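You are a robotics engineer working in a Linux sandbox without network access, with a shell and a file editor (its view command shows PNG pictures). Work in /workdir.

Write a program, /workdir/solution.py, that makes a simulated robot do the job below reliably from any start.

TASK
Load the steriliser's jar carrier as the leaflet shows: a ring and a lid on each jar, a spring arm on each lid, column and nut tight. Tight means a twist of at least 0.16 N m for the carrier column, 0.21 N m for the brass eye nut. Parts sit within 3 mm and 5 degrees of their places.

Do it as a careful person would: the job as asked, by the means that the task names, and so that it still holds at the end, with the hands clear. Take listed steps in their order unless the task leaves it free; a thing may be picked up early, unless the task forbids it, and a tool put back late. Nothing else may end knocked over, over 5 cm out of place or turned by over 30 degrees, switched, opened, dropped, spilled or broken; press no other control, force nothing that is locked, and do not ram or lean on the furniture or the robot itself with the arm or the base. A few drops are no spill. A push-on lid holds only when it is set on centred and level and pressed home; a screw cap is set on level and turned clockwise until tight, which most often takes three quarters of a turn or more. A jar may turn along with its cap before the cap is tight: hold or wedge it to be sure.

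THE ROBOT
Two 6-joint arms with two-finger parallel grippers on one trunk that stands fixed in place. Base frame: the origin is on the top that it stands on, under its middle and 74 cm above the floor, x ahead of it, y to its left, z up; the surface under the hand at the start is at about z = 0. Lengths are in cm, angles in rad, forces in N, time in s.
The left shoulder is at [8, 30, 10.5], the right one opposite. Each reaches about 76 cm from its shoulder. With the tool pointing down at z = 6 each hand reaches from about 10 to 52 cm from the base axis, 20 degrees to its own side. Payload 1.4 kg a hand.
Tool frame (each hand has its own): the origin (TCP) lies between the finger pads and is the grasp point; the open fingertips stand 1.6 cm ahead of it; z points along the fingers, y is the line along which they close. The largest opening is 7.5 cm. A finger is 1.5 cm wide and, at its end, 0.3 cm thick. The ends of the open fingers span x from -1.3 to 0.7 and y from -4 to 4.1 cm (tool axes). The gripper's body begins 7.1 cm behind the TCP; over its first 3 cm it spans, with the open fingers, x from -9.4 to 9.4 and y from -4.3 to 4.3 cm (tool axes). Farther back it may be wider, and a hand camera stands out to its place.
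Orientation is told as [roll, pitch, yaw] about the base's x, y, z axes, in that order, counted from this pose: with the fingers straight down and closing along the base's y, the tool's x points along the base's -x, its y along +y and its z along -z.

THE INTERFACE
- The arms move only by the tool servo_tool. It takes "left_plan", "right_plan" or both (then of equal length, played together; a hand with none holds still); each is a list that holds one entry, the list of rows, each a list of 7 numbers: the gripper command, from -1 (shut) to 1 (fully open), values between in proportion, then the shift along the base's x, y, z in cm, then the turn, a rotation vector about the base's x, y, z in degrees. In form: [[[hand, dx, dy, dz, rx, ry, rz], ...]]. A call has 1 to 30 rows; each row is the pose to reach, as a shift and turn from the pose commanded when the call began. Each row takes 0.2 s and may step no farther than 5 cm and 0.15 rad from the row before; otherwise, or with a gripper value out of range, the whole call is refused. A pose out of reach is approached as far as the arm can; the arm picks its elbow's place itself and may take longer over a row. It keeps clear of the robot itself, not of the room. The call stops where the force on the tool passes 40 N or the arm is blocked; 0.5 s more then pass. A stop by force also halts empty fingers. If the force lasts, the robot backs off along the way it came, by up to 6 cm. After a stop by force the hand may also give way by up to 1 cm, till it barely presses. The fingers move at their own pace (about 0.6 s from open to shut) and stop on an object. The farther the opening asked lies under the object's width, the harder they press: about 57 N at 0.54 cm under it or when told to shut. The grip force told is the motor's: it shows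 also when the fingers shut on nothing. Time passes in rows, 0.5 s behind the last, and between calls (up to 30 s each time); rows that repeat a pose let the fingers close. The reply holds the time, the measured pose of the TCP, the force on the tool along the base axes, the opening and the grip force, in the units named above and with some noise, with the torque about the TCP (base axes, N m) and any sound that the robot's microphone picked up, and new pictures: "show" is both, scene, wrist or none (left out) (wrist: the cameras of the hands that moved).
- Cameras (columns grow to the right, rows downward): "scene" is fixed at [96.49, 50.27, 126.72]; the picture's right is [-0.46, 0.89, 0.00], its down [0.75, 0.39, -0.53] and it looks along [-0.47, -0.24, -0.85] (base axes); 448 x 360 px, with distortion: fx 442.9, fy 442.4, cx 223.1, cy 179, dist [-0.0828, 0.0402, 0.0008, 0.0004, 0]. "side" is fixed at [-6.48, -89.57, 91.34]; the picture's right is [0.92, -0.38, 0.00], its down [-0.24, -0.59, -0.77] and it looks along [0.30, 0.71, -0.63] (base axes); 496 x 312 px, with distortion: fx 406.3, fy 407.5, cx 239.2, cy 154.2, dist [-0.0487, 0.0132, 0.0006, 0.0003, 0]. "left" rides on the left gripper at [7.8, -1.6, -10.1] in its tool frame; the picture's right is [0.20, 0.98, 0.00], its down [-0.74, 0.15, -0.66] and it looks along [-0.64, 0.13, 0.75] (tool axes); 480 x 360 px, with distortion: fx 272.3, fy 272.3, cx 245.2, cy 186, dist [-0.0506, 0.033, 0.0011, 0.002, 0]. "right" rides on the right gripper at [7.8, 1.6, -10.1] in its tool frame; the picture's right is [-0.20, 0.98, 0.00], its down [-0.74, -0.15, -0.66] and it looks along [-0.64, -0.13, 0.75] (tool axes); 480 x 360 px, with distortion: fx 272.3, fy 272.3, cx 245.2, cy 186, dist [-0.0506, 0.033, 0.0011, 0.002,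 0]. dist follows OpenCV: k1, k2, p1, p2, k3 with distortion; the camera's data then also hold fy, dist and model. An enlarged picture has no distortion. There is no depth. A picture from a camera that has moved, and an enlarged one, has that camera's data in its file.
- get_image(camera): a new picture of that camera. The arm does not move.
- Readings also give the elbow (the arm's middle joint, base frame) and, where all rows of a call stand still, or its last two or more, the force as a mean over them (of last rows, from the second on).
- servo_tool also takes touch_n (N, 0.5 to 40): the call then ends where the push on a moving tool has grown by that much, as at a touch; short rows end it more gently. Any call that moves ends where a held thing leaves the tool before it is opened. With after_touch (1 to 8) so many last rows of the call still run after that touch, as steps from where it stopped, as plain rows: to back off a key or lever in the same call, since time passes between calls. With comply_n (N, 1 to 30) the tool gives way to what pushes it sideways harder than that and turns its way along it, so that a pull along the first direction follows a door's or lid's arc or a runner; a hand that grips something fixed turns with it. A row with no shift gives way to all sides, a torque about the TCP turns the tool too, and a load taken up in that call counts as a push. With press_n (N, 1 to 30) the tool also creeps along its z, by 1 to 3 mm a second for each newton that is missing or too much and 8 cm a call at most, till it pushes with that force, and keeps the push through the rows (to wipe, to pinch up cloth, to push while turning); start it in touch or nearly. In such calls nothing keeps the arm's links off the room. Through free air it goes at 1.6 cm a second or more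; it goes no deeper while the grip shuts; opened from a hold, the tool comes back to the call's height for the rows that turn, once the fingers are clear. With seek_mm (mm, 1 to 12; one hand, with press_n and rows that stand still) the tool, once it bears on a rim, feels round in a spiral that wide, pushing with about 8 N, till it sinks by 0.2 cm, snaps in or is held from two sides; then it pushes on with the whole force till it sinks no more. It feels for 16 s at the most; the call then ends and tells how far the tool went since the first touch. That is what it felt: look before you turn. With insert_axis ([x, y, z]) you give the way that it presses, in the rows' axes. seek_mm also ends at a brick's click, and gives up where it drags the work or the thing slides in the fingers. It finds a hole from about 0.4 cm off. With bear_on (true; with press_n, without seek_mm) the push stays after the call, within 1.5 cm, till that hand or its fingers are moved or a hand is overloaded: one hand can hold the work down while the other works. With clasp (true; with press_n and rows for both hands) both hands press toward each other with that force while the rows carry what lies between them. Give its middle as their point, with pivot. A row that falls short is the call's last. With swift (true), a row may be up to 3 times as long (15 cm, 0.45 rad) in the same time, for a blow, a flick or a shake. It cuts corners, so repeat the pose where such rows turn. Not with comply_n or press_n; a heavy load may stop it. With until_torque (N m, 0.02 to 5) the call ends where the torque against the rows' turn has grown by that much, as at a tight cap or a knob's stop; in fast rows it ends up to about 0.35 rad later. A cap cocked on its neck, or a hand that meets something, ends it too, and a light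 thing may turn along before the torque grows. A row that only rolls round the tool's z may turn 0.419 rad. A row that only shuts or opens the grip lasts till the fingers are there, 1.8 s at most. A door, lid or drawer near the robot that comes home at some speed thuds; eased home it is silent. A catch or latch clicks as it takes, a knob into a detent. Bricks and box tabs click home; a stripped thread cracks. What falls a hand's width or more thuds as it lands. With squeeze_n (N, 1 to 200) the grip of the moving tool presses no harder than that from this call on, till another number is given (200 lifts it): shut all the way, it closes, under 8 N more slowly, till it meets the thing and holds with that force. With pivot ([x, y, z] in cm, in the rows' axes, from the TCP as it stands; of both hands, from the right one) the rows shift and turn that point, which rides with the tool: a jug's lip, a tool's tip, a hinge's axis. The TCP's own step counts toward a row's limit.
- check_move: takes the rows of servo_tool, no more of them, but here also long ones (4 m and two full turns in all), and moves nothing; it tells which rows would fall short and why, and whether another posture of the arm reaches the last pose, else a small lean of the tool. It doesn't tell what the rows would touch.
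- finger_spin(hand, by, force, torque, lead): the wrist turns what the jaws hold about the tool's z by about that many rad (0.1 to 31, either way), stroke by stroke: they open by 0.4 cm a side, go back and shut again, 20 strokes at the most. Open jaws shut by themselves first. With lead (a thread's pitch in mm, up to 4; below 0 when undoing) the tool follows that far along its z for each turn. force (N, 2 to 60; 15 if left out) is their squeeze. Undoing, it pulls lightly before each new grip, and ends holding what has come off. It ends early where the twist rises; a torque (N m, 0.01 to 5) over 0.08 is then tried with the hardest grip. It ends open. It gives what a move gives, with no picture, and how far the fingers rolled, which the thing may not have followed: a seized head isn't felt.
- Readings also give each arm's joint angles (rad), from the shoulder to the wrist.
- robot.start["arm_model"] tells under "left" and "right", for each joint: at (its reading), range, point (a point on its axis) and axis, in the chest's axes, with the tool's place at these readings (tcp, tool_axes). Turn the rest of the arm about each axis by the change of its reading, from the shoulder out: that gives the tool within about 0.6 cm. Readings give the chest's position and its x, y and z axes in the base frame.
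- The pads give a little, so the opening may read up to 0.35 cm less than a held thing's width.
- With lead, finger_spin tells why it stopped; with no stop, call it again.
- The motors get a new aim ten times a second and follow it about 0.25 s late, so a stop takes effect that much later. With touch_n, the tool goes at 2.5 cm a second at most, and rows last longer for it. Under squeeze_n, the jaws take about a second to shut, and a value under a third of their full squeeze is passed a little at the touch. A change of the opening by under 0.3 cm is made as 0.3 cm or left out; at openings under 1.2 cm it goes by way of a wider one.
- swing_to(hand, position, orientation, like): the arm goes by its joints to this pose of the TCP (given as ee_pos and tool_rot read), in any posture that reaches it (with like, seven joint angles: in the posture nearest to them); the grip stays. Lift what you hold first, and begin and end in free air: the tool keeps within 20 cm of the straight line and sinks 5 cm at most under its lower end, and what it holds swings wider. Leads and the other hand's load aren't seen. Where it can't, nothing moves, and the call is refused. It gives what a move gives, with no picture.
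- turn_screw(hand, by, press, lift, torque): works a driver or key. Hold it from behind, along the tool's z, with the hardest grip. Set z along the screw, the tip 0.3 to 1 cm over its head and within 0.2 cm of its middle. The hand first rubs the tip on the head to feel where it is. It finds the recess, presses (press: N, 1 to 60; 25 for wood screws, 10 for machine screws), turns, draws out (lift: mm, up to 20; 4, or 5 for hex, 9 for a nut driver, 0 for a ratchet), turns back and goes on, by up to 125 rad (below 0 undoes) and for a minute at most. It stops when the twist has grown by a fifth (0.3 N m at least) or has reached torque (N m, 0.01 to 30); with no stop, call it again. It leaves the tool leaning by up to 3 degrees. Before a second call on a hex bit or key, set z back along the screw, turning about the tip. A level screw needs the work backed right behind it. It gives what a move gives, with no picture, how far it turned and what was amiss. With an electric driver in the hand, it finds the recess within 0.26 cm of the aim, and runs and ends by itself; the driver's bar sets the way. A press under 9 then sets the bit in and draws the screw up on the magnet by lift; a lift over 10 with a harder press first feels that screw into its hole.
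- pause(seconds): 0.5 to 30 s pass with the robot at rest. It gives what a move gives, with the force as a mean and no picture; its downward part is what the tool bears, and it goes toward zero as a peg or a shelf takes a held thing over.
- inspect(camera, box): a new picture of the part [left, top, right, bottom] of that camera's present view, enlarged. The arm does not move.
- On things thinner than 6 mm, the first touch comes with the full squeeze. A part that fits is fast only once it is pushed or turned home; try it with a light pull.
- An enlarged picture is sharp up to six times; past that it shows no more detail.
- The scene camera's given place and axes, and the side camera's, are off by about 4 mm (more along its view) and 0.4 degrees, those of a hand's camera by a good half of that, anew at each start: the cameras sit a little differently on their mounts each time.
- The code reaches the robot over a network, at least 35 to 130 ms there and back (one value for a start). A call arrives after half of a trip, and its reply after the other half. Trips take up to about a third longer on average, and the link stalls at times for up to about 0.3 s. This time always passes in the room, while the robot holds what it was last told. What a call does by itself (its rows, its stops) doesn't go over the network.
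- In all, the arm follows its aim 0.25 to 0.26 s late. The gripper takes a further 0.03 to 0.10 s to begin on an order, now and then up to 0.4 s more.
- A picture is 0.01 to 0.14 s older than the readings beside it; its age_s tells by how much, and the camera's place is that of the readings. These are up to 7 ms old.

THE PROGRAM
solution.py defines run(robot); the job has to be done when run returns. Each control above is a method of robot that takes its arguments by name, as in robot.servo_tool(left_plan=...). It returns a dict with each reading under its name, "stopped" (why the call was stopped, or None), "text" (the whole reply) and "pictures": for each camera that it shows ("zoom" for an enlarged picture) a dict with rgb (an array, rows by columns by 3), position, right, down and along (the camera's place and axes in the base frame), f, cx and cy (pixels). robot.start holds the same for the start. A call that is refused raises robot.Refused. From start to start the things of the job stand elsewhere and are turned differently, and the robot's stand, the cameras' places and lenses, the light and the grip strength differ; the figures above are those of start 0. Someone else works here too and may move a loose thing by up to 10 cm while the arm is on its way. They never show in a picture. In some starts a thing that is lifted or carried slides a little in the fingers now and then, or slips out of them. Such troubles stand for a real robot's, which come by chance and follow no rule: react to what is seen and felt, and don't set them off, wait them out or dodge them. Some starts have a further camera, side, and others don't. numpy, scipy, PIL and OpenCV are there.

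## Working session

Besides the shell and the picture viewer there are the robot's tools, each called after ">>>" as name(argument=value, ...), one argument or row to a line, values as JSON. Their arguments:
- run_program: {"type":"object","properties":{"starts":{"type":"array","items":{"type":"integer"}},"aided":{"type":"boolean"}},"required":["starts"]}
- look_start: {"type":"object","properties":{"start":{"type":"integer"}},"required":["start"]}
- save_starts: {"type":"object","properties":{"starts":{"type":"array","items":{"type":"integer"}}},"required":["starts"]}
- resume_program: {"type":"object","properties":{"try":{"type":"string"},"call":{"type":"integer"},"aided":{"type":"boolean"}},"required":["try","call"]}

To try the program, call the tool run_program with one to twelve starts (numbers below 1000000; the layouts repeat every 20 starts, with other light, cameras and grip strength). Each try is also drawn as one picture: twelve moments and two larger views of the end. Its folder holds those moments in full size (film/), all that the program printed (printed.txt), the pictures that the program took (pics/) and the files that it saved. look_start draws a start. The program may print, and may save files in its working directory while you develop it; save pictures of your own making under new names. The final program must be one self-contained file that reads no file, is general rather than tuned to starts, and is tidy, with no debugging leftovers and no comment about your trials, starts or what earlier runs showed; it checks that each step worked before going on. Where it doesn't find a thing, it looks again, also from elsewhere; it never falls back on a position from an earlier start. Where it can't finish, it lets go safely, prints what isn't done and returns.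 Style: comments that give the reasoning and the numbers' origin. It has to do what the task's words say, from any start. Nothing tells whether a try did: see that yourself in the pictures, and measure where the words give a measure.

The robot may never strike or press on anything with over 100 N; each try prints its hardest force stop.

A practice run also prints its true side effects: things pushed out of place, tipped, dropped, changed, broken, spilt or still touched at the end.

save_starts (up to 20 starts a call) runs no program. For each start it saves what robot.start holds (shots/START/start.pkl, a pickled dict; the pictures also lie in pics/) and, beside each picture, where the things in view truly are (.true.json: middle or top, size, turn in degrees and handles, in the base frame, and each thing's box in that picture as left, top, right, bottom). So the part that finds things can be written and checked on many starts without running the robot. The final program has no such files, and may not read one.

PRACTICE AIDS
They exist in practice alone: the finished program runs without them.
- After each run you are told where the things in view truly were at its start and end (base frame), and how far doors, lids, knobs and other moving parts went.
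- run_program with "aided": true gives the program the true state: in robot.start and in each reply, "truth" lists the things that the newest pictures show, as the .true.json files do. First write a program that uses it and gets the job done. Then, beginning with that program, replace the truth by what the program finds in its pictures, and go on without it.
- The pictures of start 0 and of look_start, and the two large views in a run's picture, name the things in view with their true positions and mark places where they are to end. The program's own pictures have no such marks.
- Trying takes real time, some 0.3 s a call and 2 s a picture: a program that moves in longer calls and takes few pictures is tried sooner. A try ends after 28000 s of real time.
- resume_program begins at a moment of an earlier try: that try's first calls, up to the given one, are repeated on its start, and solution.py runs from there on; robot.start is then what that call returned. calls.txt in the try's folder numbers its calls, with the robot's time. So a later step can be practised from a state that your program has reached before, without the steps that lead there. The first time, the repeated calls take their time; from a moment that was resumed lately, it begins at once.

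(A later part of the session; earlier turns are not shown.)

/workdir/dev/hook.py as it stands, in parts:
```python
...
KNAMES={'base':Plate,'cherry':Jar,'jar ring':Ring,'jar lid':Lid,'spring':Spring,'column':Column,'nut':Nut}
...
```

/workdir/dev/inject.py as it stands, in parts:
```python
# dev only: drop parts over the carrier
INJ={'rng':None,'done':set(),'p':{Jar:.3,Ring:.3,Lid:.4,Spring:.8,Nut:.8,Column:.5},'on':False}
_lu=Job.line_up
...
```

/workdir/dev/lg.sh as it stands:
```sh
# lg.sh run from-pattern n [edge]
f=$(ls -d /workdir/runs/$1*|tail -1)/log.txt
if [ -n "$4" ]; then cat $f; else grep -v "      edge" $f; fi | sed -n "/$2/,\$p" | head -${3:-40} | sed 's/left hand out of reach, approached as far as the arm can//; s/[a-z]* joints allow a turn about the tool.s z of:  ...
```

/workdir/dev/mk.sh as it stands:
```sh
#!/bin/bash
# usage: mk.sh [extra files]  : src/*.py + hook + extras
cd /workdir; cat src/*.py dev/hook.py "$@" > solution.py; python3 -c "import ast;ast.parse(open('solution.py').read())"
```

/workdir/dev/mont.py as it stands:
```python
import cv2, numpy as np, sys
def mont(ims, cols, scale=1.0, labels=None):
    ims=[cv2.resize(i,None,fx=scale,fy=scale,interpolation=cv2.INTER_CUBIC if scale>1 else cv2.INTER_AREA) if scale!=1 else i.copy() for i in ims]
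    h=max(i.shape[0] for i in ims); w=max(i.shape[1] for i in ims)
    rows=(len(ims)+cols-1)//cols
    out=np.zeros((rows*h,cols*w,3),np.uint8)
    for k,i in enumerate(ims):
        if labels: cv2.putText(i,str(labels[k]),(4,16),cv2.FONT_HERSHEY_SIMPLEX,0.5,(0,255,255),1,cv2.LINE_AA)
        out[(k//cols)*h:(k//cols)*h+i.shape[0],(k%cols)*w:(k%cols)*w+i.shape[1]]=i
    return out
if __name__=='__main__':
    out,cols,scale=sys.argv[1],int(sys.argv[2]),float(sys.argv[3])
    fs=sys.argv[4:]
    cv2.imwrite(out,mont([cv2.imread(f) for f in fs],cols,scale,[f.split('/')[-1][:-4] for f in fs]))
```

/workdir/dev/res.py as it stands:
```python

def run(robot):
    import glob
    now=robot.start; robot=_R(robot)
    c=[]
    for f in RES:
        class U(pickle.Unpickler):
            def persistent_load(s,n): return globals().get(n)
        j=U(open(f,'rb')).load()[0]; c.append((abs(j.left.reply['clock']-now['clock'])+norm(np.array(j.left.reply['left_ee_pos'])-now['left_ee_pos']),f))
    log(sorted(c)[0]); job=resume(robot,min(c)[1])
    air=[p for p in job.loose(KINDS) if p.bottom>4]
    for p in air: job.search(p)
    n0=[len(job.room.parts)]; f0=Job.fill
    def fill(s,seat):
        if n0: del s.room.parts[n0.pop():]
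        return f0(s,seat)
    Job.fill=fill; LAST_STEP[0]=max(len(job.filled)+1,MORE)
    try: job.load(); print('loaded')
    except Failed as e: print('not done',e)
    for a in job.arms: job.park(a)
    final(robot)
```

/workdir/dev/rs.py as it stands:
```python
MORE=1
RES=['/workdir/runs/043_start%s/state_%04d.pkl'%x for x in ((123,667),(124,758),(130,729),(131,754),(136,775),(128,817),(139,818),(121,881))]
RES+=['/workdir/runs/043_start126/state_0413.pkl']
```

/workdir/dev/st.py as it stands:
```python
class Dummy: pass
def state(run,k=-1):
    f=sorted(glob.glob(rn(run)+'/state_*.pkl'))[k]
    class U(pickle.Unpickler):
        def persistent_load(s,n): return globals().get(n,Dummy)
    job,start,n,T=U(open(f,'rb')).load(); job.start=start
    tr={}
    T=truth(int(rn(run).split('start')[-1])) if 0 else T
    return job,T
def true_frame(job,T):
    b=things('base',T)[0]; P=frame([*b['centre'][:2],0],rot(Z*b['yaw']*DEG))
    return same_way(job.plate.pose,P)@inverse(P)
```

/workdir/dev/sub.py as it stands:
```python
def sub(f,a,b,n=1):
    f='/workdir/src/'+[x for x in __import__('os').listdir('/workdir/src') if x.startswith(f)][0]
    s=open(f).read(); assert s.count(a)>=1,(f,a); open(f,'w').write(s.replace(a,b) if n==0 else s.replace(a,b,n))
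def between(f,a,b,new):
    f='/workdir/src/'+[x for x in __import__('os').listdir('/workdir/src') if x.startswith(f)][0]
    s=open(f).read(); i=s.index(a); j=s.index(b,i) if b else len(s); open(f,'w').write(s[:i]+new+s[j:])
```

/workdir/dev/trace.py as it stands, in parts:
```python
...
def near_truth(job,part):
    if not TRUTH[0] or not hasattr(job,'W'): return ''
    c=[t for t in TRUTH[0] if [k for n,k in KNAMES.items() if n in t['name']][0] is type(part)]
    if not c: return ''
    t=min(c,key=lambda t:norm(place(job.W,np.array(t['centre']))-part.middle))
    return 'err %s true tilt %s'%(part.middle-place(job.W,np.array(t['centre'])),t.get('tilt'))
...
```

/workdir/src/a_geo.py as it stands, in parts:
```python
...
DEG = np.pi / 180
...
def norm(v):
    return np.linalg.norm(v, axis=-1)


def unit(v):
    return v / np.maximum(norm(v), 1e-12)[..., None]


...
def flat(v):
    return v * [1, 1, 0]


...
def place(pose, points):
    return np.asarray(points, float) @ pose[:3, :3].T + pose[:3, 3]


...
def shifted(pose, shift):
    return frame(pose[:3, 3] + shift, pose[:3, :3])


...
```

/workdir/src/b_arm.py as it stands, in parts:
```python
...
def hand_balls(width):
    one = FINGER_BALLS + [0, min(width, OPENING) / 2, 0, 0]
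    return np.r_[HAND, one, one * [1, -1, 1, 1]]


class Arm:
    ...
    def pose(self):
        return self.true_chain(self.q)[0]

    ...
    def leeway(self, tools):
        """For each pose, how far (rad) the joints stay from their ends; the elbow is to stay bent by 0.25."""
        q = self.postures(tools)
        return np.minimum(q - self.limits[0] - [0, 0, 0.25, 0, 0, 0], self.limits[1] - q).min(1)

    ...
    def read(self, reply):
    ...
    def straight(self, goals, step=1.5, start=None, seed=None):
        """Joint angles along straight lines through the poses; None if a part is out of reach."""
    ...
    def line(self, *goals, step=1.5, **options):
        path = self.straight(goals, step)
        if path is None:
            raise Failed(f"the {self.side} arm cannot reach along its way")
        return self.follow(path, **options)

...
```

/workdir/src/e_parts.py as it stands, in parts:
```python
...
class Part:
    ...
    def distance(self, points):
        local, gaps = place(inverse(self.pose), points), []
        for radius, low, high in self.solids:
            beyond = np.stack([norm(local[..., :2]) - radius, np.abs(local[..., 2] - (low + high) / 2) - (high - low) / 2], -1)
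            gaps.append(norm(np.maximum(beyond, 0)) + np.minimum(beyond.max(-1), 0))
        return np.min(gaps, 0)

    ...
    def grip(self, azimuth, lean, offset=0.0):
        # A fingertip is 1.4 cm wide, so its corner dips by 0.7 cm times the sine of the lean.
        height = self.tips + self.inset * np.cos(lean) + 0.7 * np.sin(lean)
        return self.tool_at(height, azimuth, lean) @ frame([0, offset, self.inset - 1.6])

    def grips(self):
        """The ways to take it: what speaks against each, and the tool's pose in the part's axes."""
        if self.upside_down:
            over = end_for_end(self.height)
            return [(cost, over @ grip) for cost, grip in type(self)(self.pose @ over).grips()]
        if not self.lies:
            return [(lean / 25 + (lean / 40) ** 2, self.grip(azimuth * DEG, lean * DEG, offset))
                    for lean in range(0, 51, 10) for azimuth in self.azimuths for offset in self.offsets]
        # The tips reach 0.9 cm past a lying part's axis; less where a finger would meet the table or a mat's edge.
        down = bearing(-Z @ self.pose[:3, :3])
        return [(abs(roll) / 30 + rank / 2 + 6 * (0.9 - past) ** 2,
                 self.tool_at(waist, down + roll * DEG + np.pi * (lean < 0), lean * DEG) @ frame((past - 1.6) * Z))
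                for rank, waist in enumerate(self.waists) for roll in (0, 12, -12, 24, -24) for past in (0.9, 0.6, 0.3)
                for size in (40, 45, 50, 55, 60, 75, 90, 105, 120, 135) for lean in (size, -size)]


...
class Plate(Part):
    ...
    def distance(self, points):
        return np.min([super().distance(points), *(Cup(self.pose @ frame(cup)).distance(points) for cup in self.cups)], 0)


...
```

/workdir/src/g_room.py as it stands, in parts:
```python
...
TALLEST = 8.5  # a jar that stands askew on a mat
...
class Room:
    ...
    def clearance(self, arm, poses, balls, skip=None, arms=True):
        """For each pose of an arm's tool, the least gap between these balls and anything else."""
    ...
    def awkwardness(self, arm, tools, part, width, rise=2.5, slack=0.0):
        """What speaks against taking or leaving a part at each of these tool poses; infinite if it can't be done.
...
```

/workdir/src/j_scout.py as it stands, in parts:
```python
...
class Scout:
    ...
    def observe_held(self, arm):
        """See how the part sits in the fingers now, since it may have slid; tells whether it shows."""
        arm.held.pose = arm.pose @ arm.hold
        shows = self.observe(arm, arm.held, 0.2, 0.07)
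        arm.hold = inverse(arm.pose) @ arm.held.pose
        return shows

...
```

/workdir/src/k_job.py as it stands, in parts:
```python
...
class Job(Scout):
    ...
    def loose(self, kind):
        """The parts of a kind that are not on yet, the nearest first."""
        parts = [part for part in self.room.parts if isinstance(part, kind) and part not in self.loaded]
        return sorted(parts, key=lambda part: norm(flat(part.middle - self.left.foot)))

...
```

>>> resume_program(
  try="043_start139",
  call=818,
  aided=true,
)

```text
start 139: the program ran to its end; ended at 1641 s after 27 calls; force stops 0; side effects: carrier spider is still touched; picture: runs/046_start139/film.png
truly, at the start (base frame, cm): round carrier base middle [25.5, 24.7, 1.0], turned 165.0 degrees; small cherry jar middle [23.4, 65.4, 4.3], turned 4.0 degrees; rubber jar ring middle [22.8, 3.5, 1.8], turned -94.0 degrees; glass jar lid middle [31.1, -6.6, 1.5], turned -94.0 degrees; small cherry jar middle [14.6, 57.3, 3.9], turned -117.0 degrees; rubber jar ring middle [22.1, -6.0, 1.8], turned -94.0 degrees; glass jar lid middle [33.4, -18.3, 1.5], turned -129.0 degrees; small cherry jar middle [30.6, 64.9, 4.3], turned -91.0 degrees; rubber jar ring middle [21.5, -15.4, 1.8], turned -94.0 degrees; glass jar lid middle [40.1, 5.7, 1.5], turned 171.0 degrees; small cherry jar middle [38.8, 65.9, 4.3], turned -47.0 degrees; rubber jar ring middle [31.8, 2.9, 1.8], turned -94.0 degrees; glass jar lid middle [42.3, -3.2, 1.5], turned 15.0 degrees; four-armed lid spring middle [34.8, 49.3, 2.5], turned -46.0 degrees; carrier column middle [13.4, 47.5, 1.3], turned -168.0 degrees; brass eye nut middle [43.1, -18.4, 2.2], turned 175.0 degrees
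truly, at the end (base frame, cm): round carrier base middle [26.1, 24.5, 1.0], turned 160.0 degrees; small cherry jar middle [28.8, 18.8, 4.3], turned 90.0 degrees; rubber jar ring middle [31.8, 27.2, 7.0], turned -61.0 degrees; glass jar lid middle [28.8, 18.8, 7.8], turned -86.0 degrees; small cherry jar middle [31.8, 27.2, 4.3], turned -97.0 degrees; rubber jar ring middle [23.4, 30.4, 7.0], turned -35.0 degrees; glass jar lid middle [20.2, 21.8, 7.8], turned -41.0 degrees; small cherry jar middle [23.4, 30.4, 4.3], turned -27.0 degrees; rubber jar ring middle [20.2, 21.7, 7.0], turned -17.0 degrees; glass jar lid middle [31.7, 27.2, 7.8], turned -147.0 degrees; small cherry jar middle [20.3, 21.8, 4.3], turned -95.0 degrees; rubber jar ring middle [28.8, 18.8, 7.0], turned 84.0 degrees; glass jar lid middle [23.3, 30.4, 7.8], turned 24.0 degrees; four-armed lid spring middle [16.1, 51.7, 18.4], turned -69.0 degrees; carrier column middle [26.1, 24.5, 6.1], turned 39.0 degrees; brass eye nut middle [42.7, -18.3, 2.2], turned 175.0 degrees
the left arm finds no way to [28. 24. 16.]
the left arm finds no way to [ 5. 55.  5.]
the left arm finds no way to [ 5. 55.  5.]
the left arm finds no way to [ 5. 55.  5.]
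the left arm finds no way to [ 5. 55.  5.]
not done the left arm finds no way to [ 5. 55.  5.]
```

```bash
cd /workdir; bash dev/lg.sh 046_start139 "SEARCH" 40 | grep -v -e plate -e under
```

```text
#818 v0 SEARCH spring [31.59 28.05 15.47]
#832 v6 confirm spring True .41 [33.52 32.39 1.33] moved .2 tilt 5.9 err [.16 .01 -.17] tt 6
#832 v6 FILL 14 spring t=1615.4
#832 v6 take left spring [33.52 32.39 1.33] lean 10 tool z [-.03 .09 -1.]
#835 v7 see spring True .22 moved [-.14 .02 .08] .7deg tilt 6.4 err [.02 .03 -.08] tt 6
#837 v8 see spring True .18 moved [.03 -.01 -.04] .0deg tilt 6.4 err [.05 .03 -.12] tt 6
#840 v8 shut w 2.74 gf 26.3 miss [.08 .02 .08] F [-1.4 -.3 -.2] [-1.8 .6 .4] dt 2.2
#842 v9 see spring held True .28 moved [.01 0. .01] .6deg tilt 6.1 err [.04 .06 -.05] tt 6
#842 v9 took True w 2.74 [.01 -.01 .07]
#842 v9 put spring
#842 v9 !! lower Failed the left arm finds no way to [28. 24. 16.]
#842 v9 set down spring
#842 v9 !! set_down Failed the left arm finds no way to [5. 55. 5.]
#842 v9 set down spring
#842 v9 !! set_down Failed the left arm finds no way to [5. 55. 5.]
#842 v9 set down spring
#842 v9 !! set_down Failed the left arm finds no way to [5. 55. 5.]
#842 v9 set down spring
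#842 v9 !! set_down Failed the left arm finds no way to [5. 55. 5.]
#842 v9 set down spring
#842 v9 !! set_down Failed the left arm finds no way to [5. 55. 5.]
```

```bash
cd /workdir; python3 - <<'E'
exec(open('dev/sub.py').read())
between('k_','''        # At the end of its reach the arm can only lift''','''    def withdraw''','''        self.lift(arm)
        self.observe_held(arm)

    def lift(self, arm):
        """Lift the part just taken by 2.3 cm, or on till it is out of the nook that it lay in."""
        inward, goal = unit(flat(arm.foot - arm.tip)), arm.pose
        for rise in np.arange(2.3, TALLEST + 1):
            # At the end of its reach the arm can only lift a part by drawing it in as well.
            lifts = (shifted(arm.pose, rise * Z + way * inward) for way in (0, 0.7, 1.5))
            goal = next((lift for lift in lifts if arm.straight([lift]) is not None), goal)
            if self.room.clearance(arm, [goal], arm.balls, arm.held)[0] > 0.6:
                break
        arm.line(goal, step=0.6)

''')
E
bash dev/mk.sh dev/trace.py dev/rs.py dev/res.py
```

```text
(no output)
```

>>> resume_program(
  try="043_start139",
  call=818,
  aided=true,
)

```text
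start 139: the program ran to its end; ended at 1669 s after 45 calls; force stops 0; side effects: none; picture: runs/047_start139/film.png
truly, at the start (base frame, cm): round carrier base middle [25.5, 24.7, 1.0], turned 165.0 degrees; small cherry jar middle [23.4, 65.4, 4.3], turned 4.0 degrees; rubber jar ring middle [22.8, 3.5, 1.8], turned -94.0 degrees; glass jar lid middle [31.1, -6.6, 1.5], turned -94.0 degrees; small cherry jar middle [14.6, 57.3, 3.9], turned -117.0 degrees; rubber jar ring middle [22.1, -6.0, 1.8], turned -94.0 degrees; glass jar lid middle [33.4, -18.3, 1.5], turned -129.0 degrees; small cherry jar middle [30.6, 64.9, 4.3], turned -91.0 degrees; rubber jar ring middle [21.5, -15.4, 1.8], turned -94.0 degrees; glass jar lid middle [40.1, 5.7, 1.5], turned 171.0 degrees; small cherry jar middle [38.8, 65.9, 4.3], turned -47.0 degrees; rubber jar ring middle [31.8, 2.9, 1.8], turned -94.0 degrees; glass jar lid middle [42.3, -3.2, 1.5], turned 15.0 degrees; four-armed lid spring middle [34.8, 49.3, 2.5], turned -46.0 degrees; carrier column middle [13.4, 47.5, 1.3], turned -168.0 degrees; brass eye nut middle [43.1, -18.4, 2.2], turned 175.0 degrees
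truly, at the end (base frame, cm): round carrier base middle [26.1, 24.5, 1.0], turned 160.0 degrees; small cherry jar middle [28.8, 18.8, 4.3], turned 90.0 degrees; rubber jar ring middle [31.8, 27.2, 6.9], turned -61.0 degrees; glass jar lid middle [28.8, 18.8, 7.7], turned -86.0 degrees; small cherry jar middle [31.8, 27.2, 4.3], turned -97.0 degrees; rubber jar ring middle [23.4, 30.4, 6.9], turned -35.0 degrees; glass jar lid middle [20.2, 21.8, 7.7], turned -41.0 degrees; small cherry jar middle [23.4, 30.4, 4.3], turned -27.0 degrees; rubber jar ring middle [20.2, 21.7, 6.9], turned -17.0 degrees; glass jar lid middle [31.7, 27.2, 7.7], turned -147.0 degrees; small cherry jar middle [20.3, 21.8, 4.3], turned -95.0 degrees; rubber jar ring middle [28.8, 18.8, 6.9], turned 84.0 degrees; glass jar lid middle [23.3, 30.4, 7.7], turned 24.0 degrees; four-armed lid spring middle [26.1, 24.6, 9.1], turned -155.0 degrees; carrier column middle [26.1, 24.5, 6.1], turned 39.0 degrees; brass eye nut middle [42.7, -18.3, 2.2], turned 175.0 degrees
not done dev stop
```

>>> resume_program(
  try="043_start128",
  call=817,
  aided=true,
)

```text
start 128: the program ran to its end; ended at 1562 s after 47 calls; force stops 0; side effects: none; picture: runs/048_start128/film.png
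truly, at the start (base frame, cm): round carrier base middle [29.8, 23.0, 1.0], turned 8.0 degrees; small cherry jar middle [14.9, 69.0, 3.5], turned 68.0 degrees; rubber jar ring middle [26.8, 4.0, 1.8], turned -90.0 degrees; glass jar lid middle [35.3, -3.5, 1.5], turned 11.0 degrees; small cherry jar middle [23.8, 42.3, 4.3], turned -116.0 degrees; rubber jar ring middle [26.8, -5.5, 1.8], turned -90.0 degrees; glass jar lid middle [40.8, -18.7, 1.5], turned -172.0 degrees; small cherry jar middle [35.8, 65.5, 4.3], turned -90.0 degrees; rubber jar ring middle [26.8, -15.0, 1.8], turned -90.0 degrees; glass jar lid middle [47.4, 6.3, 1.5], turned -2.0 degrees; small cherry jar middle [47.3, 67.9, 4.3], turned 167.0 degrees; rubber jar ring middle [35.8, 4.0, 1.8], turned -90.0 degrees; glass jar lid middle [44.8, -5.5, 1.5], turned -90.0 degrees; four-armed lid spring middle [40.8, 46.1, 1.5], turned 70.0 degrees; carrier column middle [18.5, 53.8, 1.4], turned -135.0 degrees; brass eye nut middle [42.6, -11.9, 2.2], turned 155.0 degrees
truly, at the end (base frame, cm): round carrier base middle [29.9, 23.0, 1.0], turned 8.0 degrees; small cherry jar middle [24.9, 26.9, 4.3], turned -143.0 degrees; rubber jar ring middle [35.1, 19.1, 7.0], turned -108.0 degrees; glass jar lid middle [35.0, 19.2, 7.8], turned -177.0 degrees; small cherry jar middle [35.0, 19.2, 4.3], turned 178.0 degrees; rubber jar ring middle [26.0, 17.8, 7.0], turned 43.0 degrees; glass jar lid middle [26.0, 17.8, 7.8], turned -55.0 degrees; small cherry jar middle [33.8, 28.1, 4.3], turned -139.0 degrees; rubber jar ring middle [25.0, 26.9, 7.0], turned 107.0 degrees; glass jar lid middle [33.7, 28.1, 7.8], turned -23.0 degrees; small cherry jar middle [26.1, 17.9, 4.3], turned 151.0 degrees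; rubber jar ring middle [33.8, 28.1, 7.0], turned -29.0 degrees; glass jar lid middle [30.9, 13.8, 1.5], turned 3.0 degrees; four-armed lid spring middle [40.8, 46.2, 1.5], turned 70.0 degrees; carrier column middle [29.9, 23.0, 6.1], turned -46.0 degrees; brass eye nut middle [42.8, -12.0, 2.2], turned 155.0 degrees
not done dev stop
```

>>> resume_program(
  try="043_start126",
  call=413,
  aided=true,
)

```text
start 126: the program ran to its end; ended at 986 s after 67 calls; force stops 0; side effects: none; picture: runs/049_start126/film.png
truly, at the start (base frame, cm): round carrier base middle [32.6, 12.2, 1.0], turned -92.0 degrees; small cherry jar middle [28.4, 53.8, 4.3], turned -169.0 degrees; rubber jar ring middle [27.4, -7.2, 1.8], turned -89.0 degrees; glass jar lid middle [35.9, -15.2, 1.5], turned -127.0 degrees; small cherry jar middle [21.3, 44.9, 3.9], turned 3.0 degrees; rubber jar ring middle [27.5, -16.7, 1.8], turned -89.0 degrees; glass jar lid middle [36.5, -30.2, 1.5], turned -85.0 degrees; small cherry jar middle [39.7, 48.8, 4.3], turned 14.0 degrees; rubber jar ring middle [27.7, -26.2, 1.8], turned -89.0 degrees; glass jar lid middle [47.5, -9.7, 1.5], turned -92.0 degrees; small cherry jar middle [47.8, 54.5, 4.3], turned -176.0 degrees; rubber jar ring middle [36.4, -7.1, 1.8], turned -89.0 degrees; glass jar lid middle [45.5, -16.4, 1.5], turned -89.0 degrees; four-armed lid spring middle [37.4, 29.3, 1.4], turned 104.0 degrees; carrier column middle [21.2, 31.8, 1.4], turned 126.0 degrees; brass eye nut middle [45.2, -33.2, 1.4], turned -99.0 degrees
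truly, at the end (base frame, cm): round carrier base middle [32.7, 12.2, 1.0], turned -92.0 degrees; small cherry jar middle [15.2, 52.9, 2.7], turned -89.0 degrees; rubber jar ring middle [27.4, -7.2, 1.8], turned -89.0 degrees; glass jar lid middle [35.9, -15.2, 1.5], turned -127.0 degrees; small cherry jar middle [37.0, 7.4, 4.3], turned 150.0 degrees; rubber jar ring middle [27.5, -16.7, 1.8], turned -89.0 degrees; glass jar lid middle [36.5, -30.2, 1.5], turned -85.0 degrees; small cherry jar middle [37.3, 16.5, 4.3], turned 162.0 degrees; rubber jar ring middle [27.7, -26.2, 1.8], turned -89.0 degrees; glass jar lid middle [47.5, -9.7, 1.5], turned -92.0 degrees; small cherry jar middle [47.8, 54.5, 4.3], turned -176.0 degrees; rubber jar ring middle [36.4, -7.1, 1.8], turned -89.0 degrees; glass jar lid middle [45.5, -16.4, 1.5], turned -89.0 degrees; four-armed lid spring middle [37.4, 29.3, 1.4], turned 104.0 degrees; carrier column middle [32.7, 12.2, 6.1], turned -116.0 degrees; brass eye nut middle [45.2, -33.2, 1.4], turned -99.0 degrees
not done dev stop
```

```bash
cd /workdir; for r in 047 048 049; do echo == $r; bash dev/lg.sh $r "SEARCH" 36 | grep -v -e plate -e under -e shut; done
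```

```text
== 047
#818 v0 SEARCH spring [31.59 28.05 15.47]
#832 v6 confirm spring True .43 [33.41 32.27 1.24] moved .2 tilt 5.9 err [.05 -.11 -.26] tt 6
#832 v6 FILL 14 spring t=1612.5
#832 v6 take left spring [33.41 32.27 1.24] lean 10 tool z [-.03 .1 -.99]
#836 v7 see spring True .22 moved [.01 .14 .16] 1.1deg tilt 6.3 err [.06 .03 -.11] tt 6
#838 v8 see spring True .18 moved [.02 .1 .04] .5deg tilt 6.1 err [.08 .14 -.07] tt 6
#843 v9 see spring held True .60 moved [.04 .01 -.07] .8deg tilt 5.8 err [-.04 .15 -.06] tt 6
#843 v9 took True w 2.74 [.06 -.03 .15]
#843 v9 put spring
#848 v12 see spring held True .61 moved [.04 -.06 .01] .1deg tilt .8 err [.08 -.08 -.14] tt 1
#855 v12 lowered None [-.01 -0. -.05] [-.4 1.5 .2]
#860 v14 see spring True .56 moved [.05 .04 -.2] .1deg tilt .1 err [.1 -.06 -.18] tt 0
#860 v14 check spring True off [-.07 .01 -.16] [-.12 -.01 -.44]
== 048
#817 v0 SEARCH lid [30.23 10.67 12.54]
#831 v6 confirm lid True .40 [29.3 13.26 1.33] moved .2 tilt .3 err [-.07 .01 -.17] tt 0
#831 v6 FILL 12 lid t=1506.0
#831 v6 take left lid [38.91 -19.48 1.36] lean 40 tool z [-.01 -.64 -.76]
#835 v7 see lid True .40 moved [.15 -.12 .27] 1.8deg tilt 1.6 err [.13 -.24 .13] tt 0
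#837 v8 see lid True .37 moved [-.03 -.17 .02] .0deg tilt 1.6 err [.1 -.42 .15] tt 0
#844 v9 see lid held True .36 moved [-.03 .03 .01] .4deg tilt 1.2 err [.16 -.32 .23] tt 0
#844 v9 took True w 5.3 [.14 -.03 -.04]
#844 v9 put lid
#849 v12 see lid held True .33 moved [-.05 .05 .04] 1.1deg tilt 1.2 err [.24 .13 .01] tt 1
#855 v12 lowered None [.06 .02 -.04] [-.1 .4 0.]
#860 v14 see lid True .37 moved [-.11 -.1 .05] .1deg tilt .1 err [.06 -.02 -.03] tt 0
#860 v14 check lid True off [-.12 -.03 .05] [.07 -.02 -0.]
== 049
#413 v0 SEARCH jar [37.74 18. 9.91]
#426 v6 confirm jar True .45 [37.84 15.33 4.03] moved .1 tilt 72.4 err [.03 .08 -.27] tt 75
#426 v6 FILL 3 jar t=890.4
#426 v6 take left jar [37.84 15.33 4.03] lean 105 tool z [-.19 -.54 -.82]
#430 v7 see jar True .44 moved [-.21 .03 .04] 1.5deg tilt 72.8 err [-.18 .11 -.23] tt 75
#432 v8 see jar True .44 moved [.03 -.06 .01] .1deg tilt 72.8 err [-.15 .05 -.22] tt 75
#440 v9 see jar held True .39 moved [.05 -.06 .07] 1.4deg tilt 72.3 err [-.06 .05 -.05] tt 75
#440 v9 took True w 5.33 [.32 .03 -.01]
#440 v9 set down jar
#442 v10 see jar held True .33 moved [-.03 -.1 .04] 1.0deg tilt 90.2 err [-.06 .29 .06] tt 92
#449 v11 see jar True .38 moved [-.02 -.41 -.06] .4deg tilt 90.0 err [-.24 .21 .01] tt 90
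#449 v11 take left jar [40.06 48.78 4.21] lean 0 tool z [0. 0. -1.]
#452 v12 see jar True .50 moved [.03 -.09 .01] .2deg tilt .3 err [-.1 .05 -.07] tt 0
#455 v13 see jar True .47 moved [-0. .01 .02] .0deg tilt .4 err [-.1 .06 -.05] tt 0
#461 v14 see jar held True .49 moved [-.04 .05 -.05] .2deg tilt .5 err [-.1 .16 .01] tt 1
#461 v14 took True w 5.33 [.12 -.02 -.15]
#461 v14 put jar
#466 v16 see jar held True .45 moved [-.13 -.07 -.01] .7deg tilt .9 err [.11 .15 -.21] tt 1
#472 v16 lowered None [-.13 .08 -.21] [-1.8 .2 -.4]
#477 v18 see jar True .58 moved [-.12 .1 -.19] .7deg tilt .7 err [.03 .17 -.17] tt 0
#477 v18 check jar True off [-.1 .06 -.19] [.58 -.39 -0.]
```

```bash
cd /workdir; cat > dev/t22.py <<'E'
exec(open('/workdir/dev/ld.py').read()); exec(open('/workdir/dev/st.py').read())
job,T=state('048_start128',0); arm=job.left
part=min(job.loose(Lid),key=lambda p:norm(p.middle-job.plate.middle)); print(part.pose,job.plate.pose[:3,3])
costs,grips=map(np.array,zip(*part.grips())); tools=part.pose@grips
aw=job.room.awkwardness(arm,tools,part,part.width+part.spare,slack=3)
balls=hand_balls(7.5); tips=balls[:,2]>-1
for i in np.argsort(aw+costs)[:6]:
    t=tools[i:i+1]; print(i//24*10,i%24*15,'%.1f'%aw[i],'lee %.2f'%arm.leeway(t)[0],'hand',job.room.clearance(arm,t,balls[~tips],part,False),'tips',job.room.clearance(arm,t,balls[tips],part,False),[(p.name,round((p.distance(place(t[0],balls[:,:3]))-balls[:,3]).min(),2)) for p in job.room.parts if norm(p.middle-part.middle)<11])
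E
python3 dev/t22.py
```

```text
[[ 1.    0.    0.   29.3 ]
 [-0.    1.    0.01 13.25]
 [-0.   -0.01  1.    0.68]
 [ 0.    0.    0.    1.  ]] [28.59 22.52  0.  ]
0 270 9.8 lee 0.67 hand [-0.09] tips [-0.07] [('carrier base', np.float64(-0.07)), ('jar', np.float64(0.76)), ('column', np.float64(-0.09)), ('ring', np.float64(1.91)), ('ring', np.float64(0.76)), ('', np.float64(4.01)), ('jar', np.float64(1.94)), ('lid', np.float64(1.92)), ('lid', np.float64(1.07))]
0 285 13.6 lee 0.67 hand [-0.36] tips [-0.05] [('carrier base', np.float64(-0.05)), ('jar', np.float64(1.86)), ('column', np.float64(-0.36)), ('ring', np.float64(0.68)), ('ring', np.float64(1.96)), ('', np.float64(3.35)), ('jar', np.float64(0.76)), ('lid', np.float64(0.66)), ('lid', np.float64(1.07))]
0 255 16.2 lee 0.68 hand [-0.41] tips [-0.47] [('carrier base', np.float64(-0.47)), ('jar', np.float64(-0.41)), ('column', np.float64(-0.07)), ('ring', np.float64(3.12)), ('ring', np.float64(-0.39)), ('', np.float64(5.01)), ('jar', np.float64(2.94)), ('lid', np.float64(2.35)), ('lid', np.float64(1.07))]
0 300 17.4 lee 0.66 hand [-0.54] tips [-0.32] [('carrier base', np.float64(-0.32)), ('jar', np.float64(2.89)), ('column', np.float64(0.53)), ('ring', np.float64(-0.4)), ('ring', np.float64(3.1)), ('', np.float64(2.82)), ('jar', np.float64(-0.32)), ('lid', np.float64(-0.54)), ('lid', np.float64(1.07))]
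20 270 21.2 lee 0.86 hand [-0.87] tips [-0.01] [('carrier base', np.float64(-0.01)), ('jar', np.float64(-0.87)), ('column', np.float64(-0.25)), ('ring', np.float64(-0.2)), ('ring', np.float64(-0.67)), ('', np.float64(5.26)), ('jar', np.float64(0.03)), ('lid', np.float64(-0.42)), ('lid', np.float64(1.07))]
20 0 24.1 lee 0.82 hand [-1.05] tips [-0.01] [('carrier base', np.float64(-0.01)), ('jar', np.float64(-0.38)), ('column', np.float64(2.11)), ('ring', np.float64(-0.56)), ('ring', np.float64(-0.67)), ('', np.float64(3.04)), ('jar', np.float64(-0.67)), ('lid', np.float64(-1.05)), ('lid', np.float64(1.07))]
```

```bash
cd /workdir; python3 - <<'E'
exec(open('dev/sub.py').read())
sub('e_','''            return [(lean / 25 + (lean / 40) ** 2, self.grip(azimuth * DEG, lean * DEG, offset))
                    for lean in range(0, 51, 10) for azimuth in self.azimuths for offset in self.offsets]''','''            # Leaning back brings the fin down and is only for nooks, where it keeps the camera off what stands behind.
            return [(abs(lean) / 25 + (lean / 40) ** 2 + 1.5 * (lean < 0), self.grip(azimuth * DEG, lean * DEG, offset))
                    for lean in range(-30, 51, 10) for azimuth in self.azimuths for offset in self.offsets]''')
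sub('e_','0.7 * np.sin(lean)','0.7 * np.sin(abs(lean))')
E
sed -i 's/i\/\/24\*10,/i\/\/24*10-30,/' dev/t22.py; python3 dev/t22.py | cut -c1-60; bash dev/mk.sh dev/trace.py dev/rs.py dev/res.py
```

```text
[[ 1.    0.    0.   29.3 ]
 [-0.    1.    0.01 13.25]
 [-0.   -0.01  1.    0.68]
 [ 0.    0.    0.    1.  ]] [28.59 22.52  0.  ]
-10 270 1.4 lee 0.55 hand [1.32] tips [0.1] [('carrier base'
-10 285 1.7 lee 0.51 hand [1.37] tips [-0.02] [('carrier bas
-20 270 1.4 lee 0.42 hand [1.86] tips [0.06] [('carrier base
-20 285 1.8 lee 0.35 hand [1.89] tips [0.01] [('carrier base
-30 270 2.4 lee 0.28 hand [1.37] tips [0.03] [('carrier base
-30 285 2.9 lee 0.18 hand [1.37] tips [0.02] [('carrier base
```

>>> resume_program(
  try="043_start128",
  call=817,
  aided=true,
)

```text
start 128: the program ran to its end; ended at 1557 s after 46 calls; force stops 0; side effects: none; picture: runs/050_start128/film.png
truly, at the start (base frame, cm): round carrier base middle [29.8, 23.0, 1.0], turned 8.0 degrees; small cherry jar middle [14.9, 69.0, 3.5], turned 68.0 degrees; rubber jar ring middle [26.8, 4.0, 1.8], turned -90.0 degrees; glass jar lid middle [35.3, -3.5, 1.5], turned 11.0 degrees; small cherry jar middle [23.8, 42.3, 4.3], turned -116.0 degrees; rubber jar ring middle [26.8, -5.5, 1.8], turned -90.0 degrees; glass jar lid middle [40.8, -18.7, 1.5], turned -172.0 degrees; small cherry jar middle [35.8, 65.5, 4.3], turned -90.0 degrees; rubber jar ring middle [26.8, -15.0, 1.8], turned -90.0 degrees; glass jar lid middle [47.4, 6.3, 1.5], turned -2.0 degrees; small cherry jar middle [47.3, 67.9, 4.3], turned 167.0 degrees; rubber jar ring middle [35.8, 4.0, 1.8], turned -90.0 degrees; glass jar lid middle [44.8, -5.5, 1.5], turned -90.0 degrees; four-armed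 lid spring middle [40.8, 46.1, 1.5], turned 70.0 degrees; carrier column middle [18.5, 53.8, 1.4], turned -135.0 degrees; brass eye nut middle [42.6, -11.9, 2.2], turned 155.0 degrees
truly, at the end (base frame, cm): round carrier base middle [29.9, 23.0, 1.0], turned 8.0 degrees; small cherry jar middle [24.9, 26.9, 4.3], turned -143.0 degrees; rubber jar ring middle [35.1, 19.1, 7.0], turned -108.0 degrees; glass jar lid middle [35.0, 19.2, 7.8], turned -177.0 degrees; small cherry jar middle [35.0, 19.2, 4.3], turned 178.0 degrees; rubber jar ring middle [26.1, 17.8, 7.0], turned 43.0 degrees; glass jar lid middle [40.8, -18.7, 1.5], turned -173.0 degrees; small cherry jar middle [33.8, 28.1, 4.3], turned -139.0 degrees; rubber jar ring middle [25.0, 26.9, 7.0], turned 107.0 degrees; glass jar lid middle [33.7, 28.1, 7.8], turned -23.0 degrees; small cherry jar middle [26.1, 17.9, 4.3], turned 151.0 degrees; rubber jar ring middle [33.8, 28.1, 7.0], turned -29.0 degrees; glass jar lid middle [26.1, 17.9, 7.8], turned -47.0 degrees; four-armed lid spring middle [40.8, 46.2, 1.5], turned 70.0 degrees; carrier column middle [29.9, 23.0, 6.1], turned -46.0 degrees; brass eye nut middle [42.8, -12.0, 2.2], turned 155.0 degrees
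not done dev stop
```

```bash
cd /workdir; for r in 050; do echo == $r; bash dev/lg.sh $r "SEARCH" 36 | grep -v -e plate -e under -e shut; done
```

```text
== 050
#817 v0 SEARCH lid [30.23 10.67 12.54]
#831 v6 confirm lid True .36 [29.32 13.2 1.33] moved .3 tilt 3.3 err [-.06 -.04 -.17] tt 0
#831 v6 FILL 12 lid t=1506.0
#831 v6 take left lid [29.32 13.2 1.33] lean 10 tool z [-.02 .23 -.97]
#835 v7 see lid True .38 moved [.04 .11 0.] 2.2deg tilt 1.1 err [-.02 .06 -.16] tt 0
#838 v8 see lid True .36 moved [0. -.11 .07] .3deg tilt .8 err [-.02 -.04 -.1] tt 0
#843 v9 see lid held True .34 moved [-.05 .02 .01] .4deg tilt .8 err [-.04 .02 -.08] tt 0
#843 v9 took True w 5.33 [.09 -.05 .03]
#843 v9 put lid
#848 v12 see lid held True .49 moved [-.04 -.04 -.02] .3deg tilt .9 err [-.03 -.17 -.1] tt 1
#854 v12 lowered None [-.08 .11 -.12] [.2 .1 .5]
#859 v14 see lid True .53 moved [.06 .13 -.12] .1deg tilt .1 err [.03 .01 -.13] tt 0
#859 v14 check lid True off [.03 .01 -.08] [.04 -.04 0.]
```

```bash
cd /workdir; grep -n KNAMES dev/hook.py | head -3 | cut -c1-200; tail -5 runs/043_start132/printed.txt | cut -c1-200; python3 - <<'E'
s=open('dev/inject.py').read()
s=s.replace("if [k for n,k in KNAMES.items() if n in t['name']][0] is type(part)","if type(part) in [k for n,k in KNAMES.items() if n in t['name']]").replace("{Jar:.3,Ring:.3,Lid:.4,Spring:.8,Nut:.8,Column:.5}","{Jar:.15,Ring:.3,Lid:.15,Spring:.6,Nut:.8,Column:.3}")
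open('dev/inject.py','w').write(s)
s=open('dev/trace.py').read()
s=s.replace("if [k for n,k in KNAMES.items() if n in t['name']][0] is type(part)","if type(part) in [k for n,k in KNAMES.items() if n in t['name']]")
open('dev/trace.py','w').write(s)
E
bash dev/mk.sh dev/trace.py dev/inject.py
```

```text
38:KNAMES={'base':Plate,'cherry':Jar,'jar ring':Ring,'jar lid':Lid,'spring':Spring,'column':Column,'nut':Nut}
                                 ~~~~~~~~~~~~~~~~^^^^^^^^
  File "solution.py", line 2339, in travel
    save(job); r=job.robot.get_image(camera='scene'); c=[t for t in r.get('truth') or [] if [k for n,k in KNAMES.items() if n in t['name']][0] is type(part)]
                                                                                            ~~~~~~~~~~~~~~~~~~~~~~~~~~~~~~~~~~~~~~~~~~~~~~~^^^
IndexError: list index out of range
```

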